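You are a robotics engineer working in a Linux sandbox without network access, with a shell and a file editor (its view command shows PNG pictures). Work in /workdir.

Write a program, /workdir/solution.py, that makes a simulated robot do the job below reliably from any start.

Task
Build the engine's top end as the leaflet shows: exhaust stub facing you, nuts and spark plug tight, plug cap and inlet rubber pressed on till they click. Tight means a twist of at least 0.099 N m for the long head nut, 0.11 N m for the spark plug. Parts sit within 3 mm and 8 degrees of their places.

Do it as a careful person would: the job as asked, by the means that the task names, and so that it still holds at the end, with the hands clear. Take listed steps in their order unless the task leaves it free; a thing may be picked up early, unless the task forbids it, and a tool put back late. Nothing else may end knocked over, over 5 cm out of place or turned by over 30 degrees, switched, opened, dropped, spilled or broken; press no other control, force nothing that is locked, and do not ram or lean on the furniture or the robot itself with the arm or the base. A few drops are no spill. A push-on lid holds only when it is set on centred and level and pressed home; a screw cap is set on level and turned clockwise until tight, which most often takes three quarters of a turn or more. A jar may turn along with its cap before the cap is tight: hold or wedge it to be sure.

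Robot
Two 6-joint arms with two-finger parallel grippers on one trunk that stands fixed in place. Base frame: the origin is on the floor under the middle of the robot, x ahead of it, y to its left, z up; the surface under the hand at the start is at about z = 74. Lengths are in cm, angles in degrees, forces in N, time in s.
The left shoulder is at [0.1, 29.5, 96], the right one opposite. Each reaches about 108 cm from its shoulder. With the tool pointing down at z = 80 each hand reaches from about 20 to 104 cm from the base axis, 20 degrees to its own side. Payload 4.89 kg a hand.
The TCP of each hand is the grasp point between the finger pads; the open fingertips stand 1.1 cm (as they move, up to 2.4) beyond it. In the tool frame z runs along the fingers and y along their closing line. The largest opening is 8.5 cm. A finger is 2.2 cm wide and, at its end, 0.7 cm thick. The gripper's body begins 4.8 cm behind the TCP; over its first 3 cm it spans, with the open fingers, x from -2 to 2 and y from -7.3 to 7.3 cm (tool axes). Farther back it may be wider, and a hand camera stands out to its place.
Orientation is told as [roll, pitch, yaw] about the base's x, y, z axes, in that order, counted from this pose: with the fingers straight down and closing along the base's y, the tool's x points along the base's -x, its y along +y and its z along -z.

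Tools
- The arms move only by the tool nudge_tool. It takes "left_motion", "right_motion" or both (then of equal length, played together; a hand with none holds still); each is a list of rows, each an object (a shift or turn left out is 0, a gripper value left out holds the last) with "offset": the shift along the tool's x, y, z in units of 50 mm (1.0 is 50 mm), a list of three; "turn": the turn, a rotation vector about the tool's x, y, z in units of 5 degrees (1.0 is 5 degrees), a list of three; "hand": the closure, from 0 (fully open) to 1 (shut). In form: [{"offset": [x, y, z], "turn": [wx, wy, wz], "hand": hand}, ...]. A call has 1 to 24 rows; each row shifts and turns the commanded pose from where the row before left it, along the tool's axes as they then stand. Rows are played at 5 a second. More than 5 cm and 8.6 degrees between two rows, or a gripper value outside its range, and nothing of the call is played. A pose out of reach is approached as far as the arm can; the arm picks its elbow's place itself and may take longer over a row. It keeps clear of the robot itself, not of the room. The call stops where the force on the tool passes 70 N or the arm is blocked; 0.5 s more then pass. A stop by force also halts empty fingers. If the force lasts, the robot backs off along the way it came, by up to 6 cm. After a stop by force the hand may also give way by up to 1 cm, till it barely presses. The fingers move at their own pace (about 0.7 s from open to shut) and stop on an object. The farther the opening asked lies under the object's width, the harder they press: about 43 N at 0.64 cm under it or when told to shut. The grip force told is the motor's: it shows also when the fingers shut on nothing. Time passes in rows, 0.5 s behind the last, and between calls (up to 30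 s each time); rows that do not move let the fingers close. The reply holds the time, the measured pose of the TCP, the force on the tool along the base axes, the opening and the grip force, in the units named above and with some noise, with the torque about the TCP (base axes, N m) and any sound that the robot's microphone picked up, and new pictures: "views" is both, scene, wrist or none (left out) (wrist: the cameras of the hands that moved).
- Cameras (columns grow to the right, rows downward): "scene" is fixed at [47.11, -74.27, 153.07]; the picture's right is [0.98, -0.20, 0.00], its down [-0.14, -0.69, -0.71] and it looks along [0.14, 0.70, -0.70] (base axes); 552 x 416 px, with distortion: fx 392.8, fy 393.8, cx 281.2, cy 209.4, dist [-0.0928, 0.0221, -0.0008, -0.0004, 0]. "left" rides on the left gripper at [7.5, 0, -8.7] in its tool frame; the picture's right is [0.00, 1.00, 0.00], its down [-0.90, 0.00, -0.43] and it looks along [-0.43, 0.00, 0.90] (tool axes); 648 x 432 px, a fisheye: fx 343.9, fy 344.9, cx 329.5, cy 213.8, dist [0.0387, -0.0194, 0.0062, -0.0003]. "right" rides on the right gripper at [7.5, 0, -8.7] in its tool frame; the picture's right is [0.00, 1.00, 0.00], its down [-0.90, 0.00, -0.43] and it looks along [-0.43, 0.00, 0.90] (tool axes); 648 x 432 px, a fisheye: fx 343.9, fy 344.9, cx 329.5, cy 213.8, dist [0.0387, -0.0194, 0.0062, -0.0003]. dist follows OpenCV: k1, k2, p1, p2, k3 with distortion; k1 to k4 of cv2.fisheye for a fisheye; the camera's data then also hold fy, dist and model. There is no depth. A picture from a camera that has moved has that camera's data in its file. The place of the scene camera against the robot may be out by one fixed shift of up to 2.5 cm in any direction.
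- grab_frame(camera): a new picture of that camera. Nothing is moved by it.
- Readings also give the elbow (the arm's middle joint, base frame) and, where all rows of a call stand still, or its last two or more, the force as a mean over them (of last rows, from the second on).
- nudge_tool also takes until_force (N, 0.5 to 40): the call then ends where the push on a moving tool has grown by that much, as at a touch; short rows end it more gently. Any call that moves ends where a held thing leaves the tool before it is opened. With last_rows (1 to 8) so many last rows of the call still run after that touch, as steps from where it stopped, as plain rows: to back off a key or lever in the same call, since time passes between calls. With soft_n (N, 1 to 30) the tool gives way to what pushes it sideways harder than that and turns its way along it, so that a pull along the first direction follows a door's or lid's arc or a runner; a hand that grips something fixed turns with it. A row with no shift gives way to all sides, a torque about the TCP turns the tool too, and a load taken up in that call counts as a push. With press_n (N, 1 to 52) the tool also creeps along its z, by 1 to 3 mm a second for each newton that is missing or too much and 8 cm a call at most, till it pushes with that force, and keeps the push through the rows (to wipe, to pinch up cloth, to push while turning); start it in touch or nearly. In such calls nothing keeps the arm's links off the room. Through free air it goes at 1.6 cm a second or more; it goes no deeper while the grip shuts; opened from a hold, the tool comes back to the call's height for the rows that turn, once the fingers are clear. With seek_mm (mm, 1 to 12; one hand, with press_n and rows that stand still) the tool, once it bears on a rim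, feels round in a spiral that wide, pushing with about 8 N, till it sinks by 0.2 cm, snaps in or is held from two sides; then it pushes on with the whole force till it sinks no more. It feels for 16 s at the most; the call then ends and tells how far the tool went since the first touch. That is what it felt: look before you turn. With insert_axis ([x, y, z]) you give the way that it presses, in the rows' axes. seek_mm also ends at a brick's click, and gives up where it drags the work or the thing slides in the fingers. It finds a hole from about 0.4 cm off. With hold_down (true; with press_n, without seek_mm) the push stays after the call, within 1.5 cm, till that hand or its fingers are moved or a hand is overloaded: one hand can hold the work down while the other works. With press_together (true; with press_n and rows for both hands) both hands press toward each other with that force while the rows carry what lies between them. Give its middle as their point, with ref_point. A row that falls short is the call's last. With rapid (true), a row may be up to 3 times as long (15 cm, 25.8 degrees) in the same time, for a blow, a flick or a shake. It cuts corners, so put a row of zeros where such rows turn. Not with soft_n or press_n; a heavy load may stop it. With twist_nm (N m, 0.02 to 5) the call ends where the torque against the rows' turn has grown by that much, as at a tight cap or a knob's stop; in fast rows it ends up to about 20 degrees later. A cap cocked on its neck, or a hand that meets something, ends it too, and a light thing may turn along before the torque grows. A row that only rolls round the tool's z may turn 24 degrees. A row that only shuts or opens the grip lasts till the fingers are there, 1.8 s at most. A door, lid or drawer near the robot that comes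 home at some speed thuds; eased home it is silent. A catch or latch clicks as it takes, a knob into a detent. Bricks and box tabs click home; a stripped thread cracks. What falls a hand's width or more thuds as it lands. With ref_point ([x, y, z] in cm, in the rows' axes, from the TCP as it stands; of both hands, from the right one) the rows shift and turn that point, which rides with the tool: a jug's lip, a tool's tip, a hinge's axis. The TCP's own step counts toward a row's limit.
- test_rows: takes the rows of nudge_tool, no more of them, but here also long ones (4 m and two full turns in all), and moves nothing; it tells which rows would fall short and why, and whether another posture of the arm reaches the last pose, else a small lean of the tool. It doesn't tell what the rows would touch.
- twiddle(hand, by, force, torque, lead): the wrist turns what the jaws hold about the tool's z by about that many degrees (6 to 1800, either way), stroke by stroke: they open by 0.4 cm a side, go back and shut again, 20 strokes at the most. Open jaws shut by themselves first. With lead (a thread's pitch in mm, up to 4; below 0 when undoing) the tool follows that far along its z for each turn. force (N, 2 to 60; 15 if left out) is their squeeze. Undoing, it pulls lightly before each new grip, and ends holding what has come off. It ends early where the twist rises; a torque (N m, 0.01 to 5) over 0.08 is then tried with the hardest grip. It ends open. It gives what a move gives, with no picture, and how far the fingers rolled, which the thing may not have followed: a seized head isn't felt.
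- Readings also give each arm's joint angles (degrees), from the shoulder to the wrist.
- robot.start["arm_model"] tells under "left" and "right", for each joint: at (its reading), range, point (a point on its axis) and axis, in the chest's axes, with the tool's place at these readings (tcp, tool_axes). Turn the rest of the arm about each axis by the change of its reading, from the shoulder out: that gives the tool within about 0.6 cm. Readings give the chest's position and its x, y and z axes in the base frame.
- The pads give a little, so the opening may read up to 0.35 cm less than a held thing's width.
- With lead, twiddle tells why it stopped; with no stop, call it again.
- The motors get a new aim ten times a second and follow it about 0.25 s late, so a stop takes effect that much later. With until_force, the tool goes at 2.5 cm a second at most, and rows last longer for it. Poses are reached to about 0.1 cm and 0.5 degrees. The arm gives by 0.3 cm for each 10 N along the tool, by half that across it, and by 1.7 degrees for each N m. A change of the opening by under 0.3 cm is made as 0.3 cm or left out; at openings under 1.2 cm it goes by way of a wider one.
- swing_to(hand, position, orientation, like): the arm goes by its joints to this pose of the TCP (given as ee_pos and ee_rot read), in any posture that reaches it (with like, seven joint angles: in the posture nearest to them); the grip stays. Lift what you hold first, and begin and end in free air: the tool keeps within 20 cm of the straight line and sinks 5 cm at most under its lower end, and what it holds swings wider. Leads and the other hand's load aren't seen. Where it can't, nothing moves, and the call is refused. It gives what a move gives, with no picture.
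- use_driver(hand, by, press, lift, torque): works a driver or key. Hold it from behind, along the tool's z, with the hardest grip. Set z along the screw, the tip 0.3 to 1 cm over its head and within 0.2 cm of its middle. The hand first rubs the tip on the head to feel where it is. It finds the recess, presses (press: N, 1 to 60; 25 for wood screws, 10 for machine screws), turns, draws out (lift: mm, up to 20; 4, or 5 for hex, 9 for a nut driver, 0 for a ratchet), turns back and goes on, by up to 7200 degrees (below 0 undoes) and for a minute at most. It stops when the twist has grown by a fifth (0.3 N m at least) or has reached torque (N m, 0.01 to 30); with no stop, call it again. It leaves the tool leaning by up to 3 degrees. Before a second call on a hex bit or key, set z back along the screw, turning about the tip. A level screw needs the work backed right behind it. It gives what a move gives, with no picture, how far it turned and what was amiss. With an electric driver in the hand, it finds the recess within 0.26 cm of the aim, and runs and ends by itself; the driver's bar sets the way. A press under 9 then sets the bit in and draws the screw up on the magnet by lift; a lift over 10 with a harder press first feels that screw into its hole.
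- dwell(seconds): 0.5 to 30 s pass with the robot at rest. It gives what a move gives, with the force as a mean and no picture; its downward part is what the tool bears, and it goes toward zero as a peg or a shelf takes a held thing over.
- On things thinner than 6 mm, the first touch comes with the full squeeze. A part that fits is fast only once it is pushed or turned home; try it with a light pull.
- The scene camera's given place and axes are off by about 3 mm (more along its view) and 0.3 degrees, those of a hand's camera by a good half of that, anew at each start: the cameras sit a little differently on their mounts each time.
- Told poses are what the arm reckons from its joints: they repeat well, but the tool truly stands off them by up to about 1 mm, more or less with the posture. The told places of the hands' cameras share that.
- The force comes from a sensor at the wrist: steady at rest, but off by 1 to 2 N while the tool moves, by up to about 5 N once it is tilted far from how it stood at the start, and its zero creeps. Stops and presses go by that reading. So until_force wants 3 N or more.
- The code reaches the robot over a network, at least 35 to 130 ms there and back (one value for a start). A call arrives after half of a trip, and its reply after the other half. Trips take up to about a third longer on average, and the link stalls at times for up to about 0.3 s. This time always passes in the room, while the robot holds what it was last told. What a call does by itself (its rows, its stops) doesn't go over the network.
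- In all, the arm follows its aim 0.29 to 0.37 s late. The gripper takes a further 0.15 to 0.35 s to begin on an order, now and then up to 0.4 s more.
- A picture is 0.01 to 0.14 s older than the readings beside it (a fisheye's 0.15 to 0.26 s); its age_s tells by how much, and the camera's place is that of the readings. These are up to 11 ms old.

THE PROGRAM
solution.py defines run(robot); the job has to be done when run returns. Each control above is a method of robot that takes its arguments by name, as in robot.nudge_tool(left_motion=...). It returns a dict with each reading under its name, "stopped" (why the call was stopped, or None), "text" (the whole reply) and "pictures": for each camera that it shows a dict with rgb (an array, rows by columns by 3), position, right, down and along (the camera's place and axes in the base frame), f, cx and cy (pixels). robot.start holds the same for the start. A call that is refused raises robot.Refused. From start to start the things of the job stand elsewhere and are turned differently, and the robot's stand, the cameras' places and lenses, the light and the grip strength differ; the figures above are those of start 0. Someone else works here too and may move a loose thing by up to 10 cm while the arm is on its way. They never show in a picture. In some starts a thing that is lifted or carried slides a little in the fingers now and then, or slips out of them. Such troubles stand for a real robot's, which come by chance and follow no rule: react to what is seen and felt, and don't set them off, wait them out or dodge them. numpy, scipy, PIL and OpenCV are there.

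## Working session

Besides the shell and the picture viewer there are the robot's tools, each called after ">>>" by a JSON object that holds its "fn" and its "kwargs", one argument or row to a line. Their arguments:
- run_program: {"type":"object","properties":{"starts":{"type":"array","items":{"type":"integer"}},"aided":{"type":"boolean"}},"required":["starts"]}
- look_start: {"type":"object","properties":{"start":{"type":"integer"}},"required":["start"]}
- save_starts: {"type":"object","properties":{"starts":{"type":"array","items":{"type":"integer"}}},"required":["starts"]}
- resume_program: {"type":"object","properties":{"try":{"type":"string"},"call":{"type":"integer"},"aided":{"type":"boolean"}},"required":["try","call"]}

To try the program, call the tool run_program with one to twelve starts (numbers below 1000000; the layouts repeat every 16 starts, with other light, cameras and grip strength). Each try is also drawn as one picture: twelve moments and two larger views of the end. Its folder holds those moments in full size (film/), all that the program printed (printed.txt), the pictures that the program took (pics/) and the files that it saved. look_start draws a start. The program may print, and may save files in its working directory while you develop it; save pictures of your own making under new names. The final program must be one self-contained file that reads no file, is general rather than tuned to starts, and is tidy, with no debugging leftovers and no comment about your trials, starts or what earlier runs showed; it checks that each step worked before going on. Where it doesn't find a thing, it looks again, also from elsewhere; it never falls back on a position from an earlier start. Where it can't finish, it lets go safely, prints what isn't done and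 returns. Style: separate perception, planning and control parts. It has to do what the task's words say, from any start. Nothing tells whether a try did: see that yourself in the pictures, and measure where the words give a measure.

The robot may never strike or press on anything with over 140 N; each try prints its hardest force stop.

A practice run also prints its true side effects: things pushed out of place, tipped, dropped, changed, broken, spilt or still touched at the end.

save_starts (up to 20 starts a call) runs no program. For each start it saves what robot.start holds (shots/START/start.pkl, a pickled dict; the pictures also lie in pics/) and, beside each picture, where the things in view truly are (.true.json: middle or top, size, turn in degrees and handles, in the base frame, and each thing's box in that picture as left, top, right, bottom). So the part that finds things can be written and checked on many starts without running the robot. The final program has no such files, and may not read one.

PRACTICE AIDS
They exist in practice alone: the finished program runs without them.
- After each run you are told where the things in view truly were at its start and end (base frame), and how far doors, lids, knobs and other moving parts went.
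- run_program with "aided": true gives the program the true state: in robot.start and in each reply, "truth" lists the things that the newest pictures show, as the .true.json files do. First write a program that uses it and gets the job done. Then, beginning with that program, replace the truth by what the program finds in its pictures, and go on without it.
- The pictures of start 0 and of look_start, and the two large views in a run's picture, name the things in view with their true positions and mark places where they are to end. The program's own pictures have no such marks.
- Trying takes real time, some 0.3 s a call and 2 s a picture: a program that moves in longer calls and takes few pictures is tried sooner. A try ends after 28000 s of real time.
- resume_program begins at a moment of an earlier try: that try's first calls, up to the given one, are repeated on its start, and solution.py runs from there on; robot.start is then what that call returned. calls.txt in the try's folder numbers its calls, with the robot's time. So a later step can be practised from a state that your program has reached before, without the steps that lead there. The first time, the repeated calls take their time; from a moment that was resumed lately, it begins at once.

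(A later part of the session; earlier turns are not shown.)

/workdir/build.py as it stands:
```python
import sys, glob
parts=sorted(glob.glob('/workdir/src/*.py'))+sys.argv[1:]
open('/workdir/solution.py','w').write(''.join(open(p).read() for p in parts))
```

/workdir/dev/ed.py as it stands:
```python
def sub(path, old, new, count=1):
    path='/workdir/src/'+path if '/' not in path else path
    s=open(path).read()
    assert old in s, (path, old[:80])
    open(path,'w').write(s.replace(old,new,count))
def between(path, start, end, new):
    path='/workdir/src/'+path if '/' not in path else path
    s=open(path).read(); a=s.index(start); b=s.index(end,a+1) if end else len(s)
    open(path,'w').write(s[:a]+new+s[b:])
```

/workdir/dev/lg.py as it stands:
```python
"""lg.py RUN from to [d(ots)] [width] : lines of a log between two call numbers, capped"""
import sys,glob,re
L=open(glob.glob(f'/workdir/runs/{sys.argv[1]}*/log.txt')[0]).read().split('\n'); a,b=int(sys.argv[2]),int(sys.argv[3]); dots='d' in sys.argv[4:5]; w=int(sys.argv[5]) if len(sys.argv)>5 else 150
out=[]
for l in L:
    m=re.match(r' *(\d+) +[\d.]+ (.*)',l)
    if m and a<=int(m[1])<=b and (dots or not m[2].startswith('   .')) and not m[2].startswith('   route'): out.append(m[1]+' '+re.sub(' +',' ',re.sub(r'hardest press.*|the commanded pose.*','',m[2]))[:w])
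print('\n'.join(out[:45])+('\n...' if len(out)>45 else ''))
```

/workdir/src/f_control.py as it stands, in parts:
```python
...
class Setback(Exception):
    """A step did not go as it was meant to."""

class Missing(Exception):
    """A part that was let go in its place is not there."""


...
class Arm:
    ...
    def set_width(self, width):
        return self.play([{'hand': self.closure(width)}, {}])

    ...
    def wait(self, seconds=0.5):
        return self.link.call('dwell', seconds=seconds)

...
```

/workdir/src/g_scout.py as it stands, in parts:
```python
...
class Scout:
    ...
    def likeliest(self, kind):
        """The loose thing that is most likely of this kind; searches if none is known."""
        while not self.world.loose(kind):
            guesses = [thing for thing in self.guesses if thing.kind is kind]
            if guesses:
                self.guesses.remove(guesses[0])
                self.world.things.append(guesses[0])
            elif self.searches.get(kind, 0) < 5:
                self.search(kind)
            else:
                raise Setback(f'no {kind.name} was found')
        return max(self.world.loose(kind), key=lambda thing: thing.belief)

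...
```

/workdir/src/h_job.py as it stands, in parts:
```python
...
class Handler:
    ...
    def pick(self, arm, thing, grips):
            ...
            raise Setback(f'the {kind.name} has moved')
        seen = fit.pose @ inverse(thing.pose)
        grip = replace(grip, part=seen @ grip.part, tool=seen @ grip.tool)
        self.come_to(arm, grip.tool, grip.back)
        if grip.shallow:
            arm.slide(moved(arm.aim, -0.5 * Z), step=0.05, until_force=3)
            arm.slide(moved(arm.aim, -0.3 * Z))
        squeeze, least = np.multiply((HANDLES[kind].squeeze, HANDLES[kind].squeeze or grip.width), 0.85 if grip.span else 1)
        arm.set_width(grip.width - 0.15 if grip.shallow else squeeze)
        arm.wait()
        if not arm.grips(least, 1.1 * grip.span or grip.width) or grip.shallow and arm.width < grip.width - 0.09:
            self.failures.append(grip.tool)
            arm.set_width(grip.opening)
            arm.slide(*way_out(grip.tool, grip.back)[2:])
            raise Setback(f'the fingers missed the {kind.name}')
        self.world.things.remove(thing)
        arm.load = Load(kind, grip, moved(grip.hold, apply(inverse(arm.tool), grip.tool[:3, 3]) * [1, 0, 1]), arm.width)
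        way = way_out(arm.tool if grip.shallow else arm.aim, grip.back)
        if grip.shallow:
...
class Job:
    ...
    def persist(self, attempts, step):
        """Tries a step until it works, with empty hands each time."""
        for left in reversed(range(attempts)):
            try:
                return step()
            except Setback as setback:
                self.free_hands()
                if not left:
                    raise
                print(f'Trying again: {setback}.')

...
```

```bash
cd /workdir && cat dev/trace.py | head -60 | cut -c1-200; python3 dev/lg.py 039_start110 205 230 d 200; python3 dev/lg.py 039_start110 278 320 d 170; python3 dev/lg.py 039_start111 39 82 d 170; python3 dev/lg.py 039_start107 131 160 d 170
```

```text
# ---- dev tracing (never part of the final program)
import pickle, time as _time, traceback
np.set_printoptions(precision=2, suppress=True, linewidth=200)
_LOG = open('log.txt', 'w'); _S = {'n': 0, 'views': 0, 'link': None, 'job': None}
def log(*a):
    t = _S['link'].readings.get('time', 0) if _S['link'] else 0
    print('%4d %6.1f' % (_S['n'], t), *a, file=_LOG, flush=True)
def _short(r):
    t = r['text']
    keep = [l for l in t.split('\n') if not any(l.startswith(k) for k in ('left_', 'right_', 'left joints', 'right joints', 'chest', 'time', 'stops'))]
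    return ' | '.join(keep).replace("the force on the tool changed by as much as was asked; the commanded pose now lies on the row's line, as far along as the tool got", 'TOUCH')[:260]
_call = Link.call
def call(self, name, **kw):
    _S['link'] = self; r = _call(self, name, **kw); _S['n'] += 1
    side = 'left' if 'left_motion' in kw else 'right' if 'right_motion' in kw else None
    txt = _short(r) if name != 'grab_frame' else ''
    if side and (len(kw) > 1 or txt or any('hand' in row for row in kw[side + '_motion'])):
        log('   .', side[0], len(kw[side + '_motion']), {k: v for k, v in kw.items() if k not in (side + '_motion', 'insert_axis')} or '', np.array(r[side + '_ee_pos']), 'w', r[side + '_width'], 'g', 
    elif 'heard' in txt: log('   .', name, txt)
    if name == 'grab_frame': _S['pic'] = r['pictures'][kw['camera']]
    return r
Link.call = call
_look = Arm.look
def look(self):
    v = _look(self); _S['views'] += 1; v.n = _S['views']; p = _S['pic']
    d = dict(jpg=cv2.imencode('.png', np.asarray(p['rgb'], np.uint8))[1], f=p['f'], fy=p['fy'], cx=p['cx'], cy=p['cy'], dist=p['dist'], camera=v.camera, tool=v.tool, width=v.width, side=self.side)
    if _S['job']: d['world'] = [(t.kind.name, t.pose, t.fitted) for t in _S['job'].world.things]
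    if self.load: d['load'] = self.load.kind.name, self.load.hold
    with open('views.pkl', 'ab') as f: pickle.dump(d, f)
    return v
Arm.look = look
def _pose(p): return '%s z%s y%.0f' % (p[:3, 3], p[:3, 2], heading(p[:3, 0]))
def _wrap(owner, name, after=None, before=None):
    f = owner[name] if isinstance(owner, dict) else getattr(owner, name)
    def g(*a, **k):
        if before: log(before(*a, **k))
        r = f(*a, **k)
        if after: log(after(r, *a, **k))
        return r
    if isinstance(owner, dict): owner[name] = g
    else: setattr(owner, name, g)
_G = globals()
_wrap(_G, 'detect', lambda r, kind, m, *a: 'detect %s v%s: ' % (kind.name, [v.n for v in m.views][-2:]) + '; '.join('%s c%.2f s%.2f%s' % (t.middle, t.contrast, t.support, ' z%.2f' % t.pose[2, 2] if ki
_wrap(_G, 'fit_again', lambda r, t, v, w: 'again v%d s%.2f/%.2f d%s' % (v.n, r.support, t.support, r.pose[:3, 3] - t.pose[:3, 3]))
_wrap(_G, 'fit_held', lambda r, k, v, h: 'held v%d s%.2f n%d d%s a%.1f' % (v.n, r.support, r.count, r.pose[:3, 3] - h[:3, 3], angle_between(r.pose[:3, 2], h[:3, 2])))
_wrap(_G, 'sight_engine', lambda r, v, w, *a: 'engine v%d d%s at %s' % (v.n, (r @ w.engine)[:2, 3] - w.engine[:2, 3], w.engine[:2, 3]))
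#_wrap(_G, 'fit_on_engine', lambda r, p, f, vs, w: 'ON v%d %s s%.2f n%d off%s lean%.1f' % (vs[-1].n, p.kind.name, r.support, r.count, r.pose[:3, 3] - (*p.spot, p.seat), angle_between(r.pose[:3, 2], Z)
_wrap(Job, 'plan', lambda r, j, t, p, *a: 'plan %s %s' % (r[0].side, ('cost %.2f lean %.0f open %.1f direct %s' % (r[1][0].cost, angle_between(r[1][0].tool[:3, 2], -Z), r[1][0].opening, r[2])) if r[1]
_wrap(Job, 'install', before=lambda j, p: '==== %s %s' % (p.kind.name, p.spot))
_wrap(Handler, 'aim_at', lambda r, h, arm, p: 'aimed lean %.0f err %s' % (angle_between(arm.tool[:3, 2], -Z), (inverse(r[1]) @ arm.tool @ arm.load.hold)[:3, 3] - (*p.spot, p.entry + .3)))
_wrap(Handler, 'lower', lambda r, h, arm, p, e: 'lowered %s' % ((inverse(e) @ arm.tool @ arm.load.hold)[:3, 3] - (*p.spot, 0)))
_wrap(Handler, 'put_down', lambda r, *a: 'put down ' + _pose(r.pose))
_wrap(Spanner, 'twist', lambda r, s: 'twist %.3f w%.2f' % (r, s.arm.width))
_wrap(Spanner, 'tighten', lambda r, s: 'tightened %s' % r)
for _n in ('press_on_top', 'seat_dowel', 'screw'): _wrap(Fastener, _n, lambda r, *a, n=_n: 'done %s %s' % (n, r), lambda *a, n=_n: '-- ' + n)
_follow = Arm.follow
def follow(self, route, target, width=None):
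    try: _follow(self, route, target, width)
205 detect green gasket v[36, 37]: [72.92 11.29 75.71] c0.60 s0.96 z1.00
205 plan left cost 0.56 lean 0 open 3.6 direct True
205 -- pick [72.92 11.29 75.71] z1.00
206  . l 14 [69.65 11.57 83.64] w 3.66 g 0.1 F [-1. 0.3 0.2] Tz 0.0 
208 again v38 s0.96/0.96 d[-0.02 0.04 -0. ]
210  . l 7 {'until_force': 5} [69.68 11.56 77.96] w 3.66 g 0.1 F [-1.7 0.5 3.4] Tz 0.03 
211  . l 2 [69.71 11.53 78.07] w 0.0 g 35.2 F [-0.5 -0.1 5.9] Tz 0.01 
213  . l 2 [69.72 11.57 78.15] w 3.66 g 0.0 F [-0.4 0.4 0.6] Tz 0.0 
214 SETBACK the fingers missed the green gasket
214 plan left cost 0.55 lean 0 open 3.6 direct True
215  . l 7 [69.65 10.02 90.23] w 8.51 g 0.0 F [-1.3 0.3 -0.7] Tz -0.02 
218  . l 15 [74.74 16.74 89.4 ] w 8.51 g 0.2 F [-1.4 0.1 0.1] Tz 0.06 
220 detect green gasket v[39, 40]: [75.11 11.33 75.73] c0.59 s0.99 z1.00
220 plan left cost 0.56 lean 0 open 3.6 direct True
220 -- pick [75.11 11.33 75.73] z1.00
221  . l 14 [71.88 11.4 83.7 ] w 3.63 g 0.0 F [-1.1 0.5 0. ] Tz 0.01 
223 again v41 s0.98/0.99 d[-0.02 0.05 -0. ]
226  . l 7 {'until_force': 5} [71.82 11.42 77.85] w 3.63 g 0.0 F [-1.2 0.2 0.2] Tz 0.01 
227  . l 2 [71.86 11.42 78. ] w 2.26 g 43.9 F [-2.2 0.4 4.9] Tz 0.02 
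278 detect copper gasket v[49, 50]: [74.69 25.32 75.81] c0.07 s0.89 z1.00
278 plan left cost 0.73 lean 0 open 3.3 direct True
278 -- pick [74.69 25.32 75.81] z1.00
279  . l 18 [71.67 25.39 83.78] w 3.4 g 0.0 F [-1.1 0.1 0. ] Tz 0.01 
281 again v51 s0.96/0.89 d[-0.08 -0. -0. ]
283  . l 7 {'until_force': 5} [71.64 25.38 77.96] w 3.4 g 0.1 F [-0.7 -0.2 1.9] Tz 0.03 
284  . l 2 [71.64 25.39 78.25] w 0.0 g 34.1 F [-1.3 0. 8.4] Tz 0.0 
286  . l 2 [71.62 25.39 78.27] w 3.4 g 0.0 F [-1.2 0.2 -0.4] Tz 0.0 
287 SETBACK the fingers missed the copper gasket
287 plan left cost 0.71 lean 0 open 3.3 direct True
288  . l 9 [73.73 23.43 90.54] w 8.51 g 0.2 F [-1.5 0.1 -0.6] Tz -0.02 
291  . l 19 [77.52 27.72 90.25] w 8.51 g 0.0 F [-1.4 -0.7 -0.3] Tz 0.0 
293 detect copper gasket v[52, 53]: [74.66 25.3 75.77] c0.20 s0.93 z1.00
293 plan left cost 0.71 lean 0 open 3.3 direct True
293 -- pick [74.66 25.3 75.77] z1.00
294  . l 13 [77.7 25.15 83.74] w 3.33 g 0.0 F [-1.2 -0.2 -0.5] Tz 0.01 
296 again v54 s0.98/0.93 d[-0.01 0.03 -0. ]
298  . l 7 {'until_force': 5} [77.74 25.21 77.98] w 3.37 g 0.5 F [-1.6 0. 2. ] Tz 0.02 
299  . l 2 [77.73 25.22 78.05] w 0.0 g 33.5 F [-0.6 0.1 3.3] Tz 0.0 
301  . l 2 [77.72 25.21 77.97] w 3.4 g 0.0 F [-1. -0.9 0.7] Tz 0.01 
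302 SETBACK the fingers missed the copper gasket
302 plan left cost 0.70 lean 0 open 3.3 direct True
303  . l 7 [74.8 23.16 90.5 ] w 8.51 g 0.0 F [-0.8 -0.4 -0.8] Tz -0.02 
306  . l 15 [76.49 30.79 89.51] w 8.51 g 0.1 F [-1.5 0.2 -0.1] Tz 0.06 
308 detect copper gasket v[55, 56]: [77.25 24.99 75.46] c0.35 s0.97 z0.98
309  . l 24 [70.73 31.85 95.07] w 8.51 g 0.0 F [-1.6 0.2 -0.8] Tz 0.07 
312  . l 23 [74.54 38.13 92.11] w 8.51 g 0.1 F [-1.8 0.1 -0.1] Tz 0.11 
314 detect copper gasket v[57, 58]: [77.23 24.99 75.43] c0.41 s0.90 z0.98
315  . l 14 [76.52 28.65 89.93] w 8.51 g 0.0 F [-1.7 0.4 -0.8] Tz 0.05 
318  . l 12 [76.11 19.44 89.24] w 8.51 g 0.2 F [-0.7 0.2 -1.1] Tz -0.03 
320 detect copper gasket v[59, 60]: [77.28 25.04 75.49] c0.29 s0.97 z0.98
320 plan left cost 0.72 lean 11 open 3.3 direct True
320 -- pick [77.28 25.04 75.49] z0.98
39 again v13 s0.77/0.79 d[ 0.04 -0. 0. ]
41  . r 7 {'until_force': 5} [ 86.36 -50.6 77.44] w 4.92 g 0.1 F [0.5 0.3 0.2] Tz 0.01 
42  . r 2 [ 86.39 -50.6 77.5 ] w 3.29 g 8.0 F [0.3 0. 0.2] Tz 0.0 stopped in row 2 (right hand): the held thing left the tool; 
44  . r 2 [ 86.38 -50.59 77.5 ] w 4.92 g 0.1 F [0.2 0.4 0. ] Tz -0.01 
45 SETBACK the fingers missed the inlet rubber
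45 plan right cost 0.07 lean 0 open 5.0 direct True
46  . r 7 [ 86.29 -50.49 85. ] w 8.52 g 0.0 F [ 0.8 -0.7 -0.4] Tz -0.03 
49  . r 19 [ 84.14 -57.28 81.99] w 8.52 g 0.1 F [-0.7 2.8 -2.1] Tz -0.13 
51 detect inlet rubber v[14, 15]: [ 86.42 -50.54 75.49] c0.62 s0.79 z1.00
51 plan right cost 0.10 lean 0 open 5.0 direct True
51 -- pick [ 86.42 -50.54 75.49] z1.00
52  . r 19 [ 86.33 -50.52 83.25] w 4.92 g 0.1 F [ 0.3 -0.1 -0.7] Tz 0.0 
54 again v16 s0.82/0.79 d[-0.07 0.01 -0. ]
59  . r 7 {'until_force': 5} [ 86.37 -50.46 77.5 ] w 4.92 g 0.1 F [0.2 0.2 0.1] Tz 0.02 
60  . r 2 [ 86.38 -50.53 77.52] w 3.44 g 3.5 F [-0.3 -0.4 -0.2] Tz 0.02 stopped in row 2 (right hand): the held thing left the tool; 
62  . r 2 [ 86.39 -50.52 77.47] w 4.92 g 0.1 F [-0.4 0. 0.5] Tz 0.03 
63 SETBACK the fingers missed the inlet rubber
63 plan right cost 0.06 lean 0 open 5.0 direct True
64  . r 7 [ 86.32 -50.5 85.03] w 8.52 g 0.1 F [ 0.3 0. -0.4] Tz -0.02 
67  . r 19 [ 85.81 -52.61 84.8 ] w 8.52 g 0.1 F [-0.5 0.9 -0.8] Tz -0.01 
69 detect inlet rubber v[17, 18]: [ 86.42 -50.62 75.42] c0.63 s0.77 z1.00
69 plan right cost 0.09 lean 0 open 5.0 direct True
69 -- pick [ 86.42 -50.62 75.42] z1.00
70  . r 11 [ 86.4 -50.67 83.31] w 4.92 g 0.1 F [-0.1 0.1 -0.1] Tz -0.01 
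72 again v19 s0.78/0.77 d[-0.02 0.01 0. ]
74  . r 7 {'until_force': 5} [ 86.39 -50.59 77.42] w 4.92 g 0.0 F [-0.7 0.2 0.1] Tz 0.02 
75  . r 2 [ 86.38 -50.59 77.44] w 3.24 g 3.5 F [-0.2 0.4 0.4] Tz 0.01 
79 held v20 s0.69 n190 d[-0.03 0.01 -0. ] a0.3
131 detect dowel v[23, 24]: [ 84.69 -37.72 74.79] c0.57 s0.93 z1.00
131 plan right cost 1.02 lean 24 open 2.5 direct True
131 -- pick [ 84.69 -37.72 74.79] z1.00
132  . r 9 [ 84.52 -36.96 82.72] w 2.57 g 0.1 F [-2.1 0.2 1.3] Tz 0.09 
134 again v25 s0.77/0.93 d[ 0. 0. -0.]
136  . r 7 {'until_force': 5} [ 84.47 -37.03 76.93] w 2.57 g 0.2 F [-1.4 0.5 1.5] Tz 0.05 
137  . r 2 [ 84.47 -37.03 76.93] w 0.0 g 33.3 F [-1.5 0.6 1.6] Tz 0.06 
139  . r 2 [ 84.47 -37.03 76.93] w 2.61 g 0.1 F [-1.2 0.7 1.5] Tz 0.04 
140 SETBACK the fingers missed the dowel
140 plan right cost 1.01 lean 24 open 2.5 direct True
141  . r 12 [ 82.63 -32.65 82.29] w 8.51 g 0.1 F [-2.1 -0.1 2.7] Tz 0.12 
144  . r 12 [ 84.37 -37.38 84.12] w 8.51 g 0.1 F [-0.5 0.6 -0.3] Tz 0.01 
146 detect dowel v[26, 27]: [ 93.9 -34.68 74.76] c0.48 s0.82 z1.00; [ 70.38 -28.17 75.49] c0.15 s0.48 z-0.00
147  . r 18 [ 82.84 -38.67 89.52] w 8.51 g 0.1 F [0.1 0.2 0.1] Tz 0.0 
150  . r 14 [ 82.98 -36.58 89.57] w 8.51 g 0.0 F [-0.1 0. 0.4] Tz 0.0 
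152 detect dowel v[28, 29]: [ 93.91 -34.68 74.72] c0.50 s0.78 z1.00; [ 92.7 -51.53 74.59] c0.14 s0.32 z-0.00
153  . r 10 [ 92.7 -36.67 83.75] w 8.51 g 0.0 F [-0.4 0.1 1.1] Tz 0.0 
156  . r 20 [ 91.89 -40. 82.18] w 8.51 g 0.1 F [ 0.8 1. -0.6] Tz 0.07 
158 detect dowel v[30, 31]: [ 93.91 -34.64 74.76] c0.54 s0.89 z1.00
158 plan right cost 0.99 lean 24 open 2.5 direct True
158 -- pick [ 93.91 -34.64 74.76] z1.00
159  . r 11 [ 93.1 -37.33 82.26] w 2.57 g 0.1 F [ 0.6 0.4 -0.6] Tz 0.04 
```

```bash
cd /workdir && python3 - <<'E'
exec(open('dev/ed.py').read())
sub('h_job.py',"""        arm.set_width(grip.width - 0.15 if grip.shallow else squeeze)
        arm.wait()
""","""        if arm.set_width(grip.width - 0.15 if grip.shallow else squeeze)['stopped'] and not grip.shallow:
            arm.set_width(squeeze)
        arm.wait()
""")
sub('f_control.py',"class Missing(Exception):",'''class DeadEnd(Setback):
    """A step is not worth trying again."""


class Missing(Exception):''')
sub('g_scout.py',"raise Setback(f'no {kind.name} was found')","raise DeadEnd(f'no {kind.name} was found')")
sub('h_job.py',"                if not left:\n","                if not left or isinstance(setback, DeadEnd):\n")
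E
python3 build.py && python3 dev/lint.py | grep -v "unused local\|lone attr"; awk 'length>140' solution.py | cut -c1-100; grep -n "#" solution.py | grep -v "=====" | cut -c1-150 | head -70; head -30 solution.py; grep -n "open(\|pickle\|truth\|print(" solution.py | cut -c1-140; ./bak.sh stub_check
```

```text
lines 2521 longest 139
13:# Geometry: poses are 4 x 4 matrices, lengths are in cm, angles in degrees
270:# What the hand and the things of the job look like
432:    cue: callable                     # how like it a colour (light, red, yellow) is, from 0 to 1
433:    patch: np.ndarray                 # the outline of that colour from above ...
434:    patch_height: float               # ... at this height
435:    yaws: range                       # the turns in which that outline is tried
436:    period: float = 360.0             # the thing looks the same when turned by this much
437:    height: float = 0.0               # given for the parts
438:    radius: float = 0.0               # given for the small parts, which may lie on their sides
439:    tint: tuple = (0.33, 0.34, 0.33)  # the colour channel in which its edges' tones hold
440:    hole: float = 0.0                 # the radius of a hole in the patch
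441:    rigour: int = 1                   # how much its edges count against its colour
527:    entry: float     # here it meets what guides it
528:    release: float   # here it is let go
529:    seat: float      # here it is home
530:    slack: float     # this much above `release` it is as good as down
547:# Perception: pictures, and fitting a shape's edges to them
731:# Perception: finding the things of the job
746:    contrast: float = 1.0  # how its colour stands out
747:    support: float = 1.0   # the share of its edges that were seen
769:        self.falls = {}  # for each kind, from where a part of it last fell
1068:# Planning: the arms' kinematics, and ways that keep clear of things
1079:    FOLDED = 140  # from this angle of the fifth joint on, the hand may meet the forearm
1225:# Planning: where to look from
1265:# Planning: how to take a part, set it in its place and turn it
1271:    width: float          # what the jaws close on
1272:    height: float         # the spot between the pads ...
1273:    depth: float          # ... and how far below it the fingers may reach
1274:    leans: tuple          # how the fingers may lean about their closing line
1275:    aside: float = 0.0    # a part with a bore is taken by its wall, this far from its middle
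1276:    bare: float = 0.0     # taken from the side, this much of its foot stays clear of the fingers
1277:    squeeze: float = 0.0  # the opening asked for
1294:    part: np.ndarray        # the part's pose, or one that looks the same
1298:    span: float = 0.0       # given if the part may turn as the jaws close: what they have to open round
1299:    shallow: bool = False   # the fingertips have to touch the floor beside the part
1301:    back: np.ndarray = None  # the direction from which the hand comes
1440:    frame: np.ndarray   # the part's pose on the crankcase, at height 0
1511:    tool: np.ndarray   # the shut fingers behind the part
1512:    sweep: np.ndarray  # how they go from there
1585:DOWEL_OVERLAP = 0.5                 # how far the fingertips reach down a seated dowel
1586:ON_STUD, CLEAR_OF_STUD = 0.5, 0.95  # openings at which they bear on its rim
1611:    flats: float   # its width across the flats
1612:    height: float  # how far above its seat the fingers end
1613:    pace: float    # degrees a row
1627:    axis: np.ndarray  # the part's frame at the stroke's start
1628:    grip: np.ndarray  # the tool in that frame
1667:# Control: the link to the robot, one arm with its gripper and camera, and both arms
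1702:    grip: Grip            # how and where it was taken
1703:    hold: np.ndarray      # its pose in the tool frame
1705:    support: float = 0.0  # the share of its edges that were last seen in that pose
1912:# Control: taking the pictures that perception needs
1931:        self.searches = {}  # for each kind, how often it has been searched for since it last fell
2085:# Control: handling one part
2251:# Control: pressing and screwing a part home
2341:    TIGHT = 0.16  # N m, well above what the job asks
2400:# The job
2403:AWKWARD = 4.0  # the cost of a grip from which on a part is better pushed clear first
import contextlib
import functools
import itertools
import math
from dataclasses import dataclass, replace

import cv2
import numpy as np
from scipy import ndimage
from scipy.spatial.transform import Rotation

# ======================================================================================
# Geometry: poses are 4 x 4 matrices, lengths are in cm, angles in degrees
# ======================================================================================

X, Y, Z = np.eye(3)


def unit(v):
    v = np.asarray(v, float)
    return v / np.maximum(np.linalg.norm(v, axis=-1, keepdims=True), 1e-12)


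def pose(position=(0, 0, 0), axes=None):
    t = np.eye(4)
    t[:3, 3] = position
    if axes is not None:
        t[:3, :3] = axes
    return t

2421:            print('The top end is built.')
2423:            print(f'Stopped: {setback}. Not done: {", ".join(place.kind.name for place in self.steps)}.')
2452:                print(f'Trying again: {setback}.')
```

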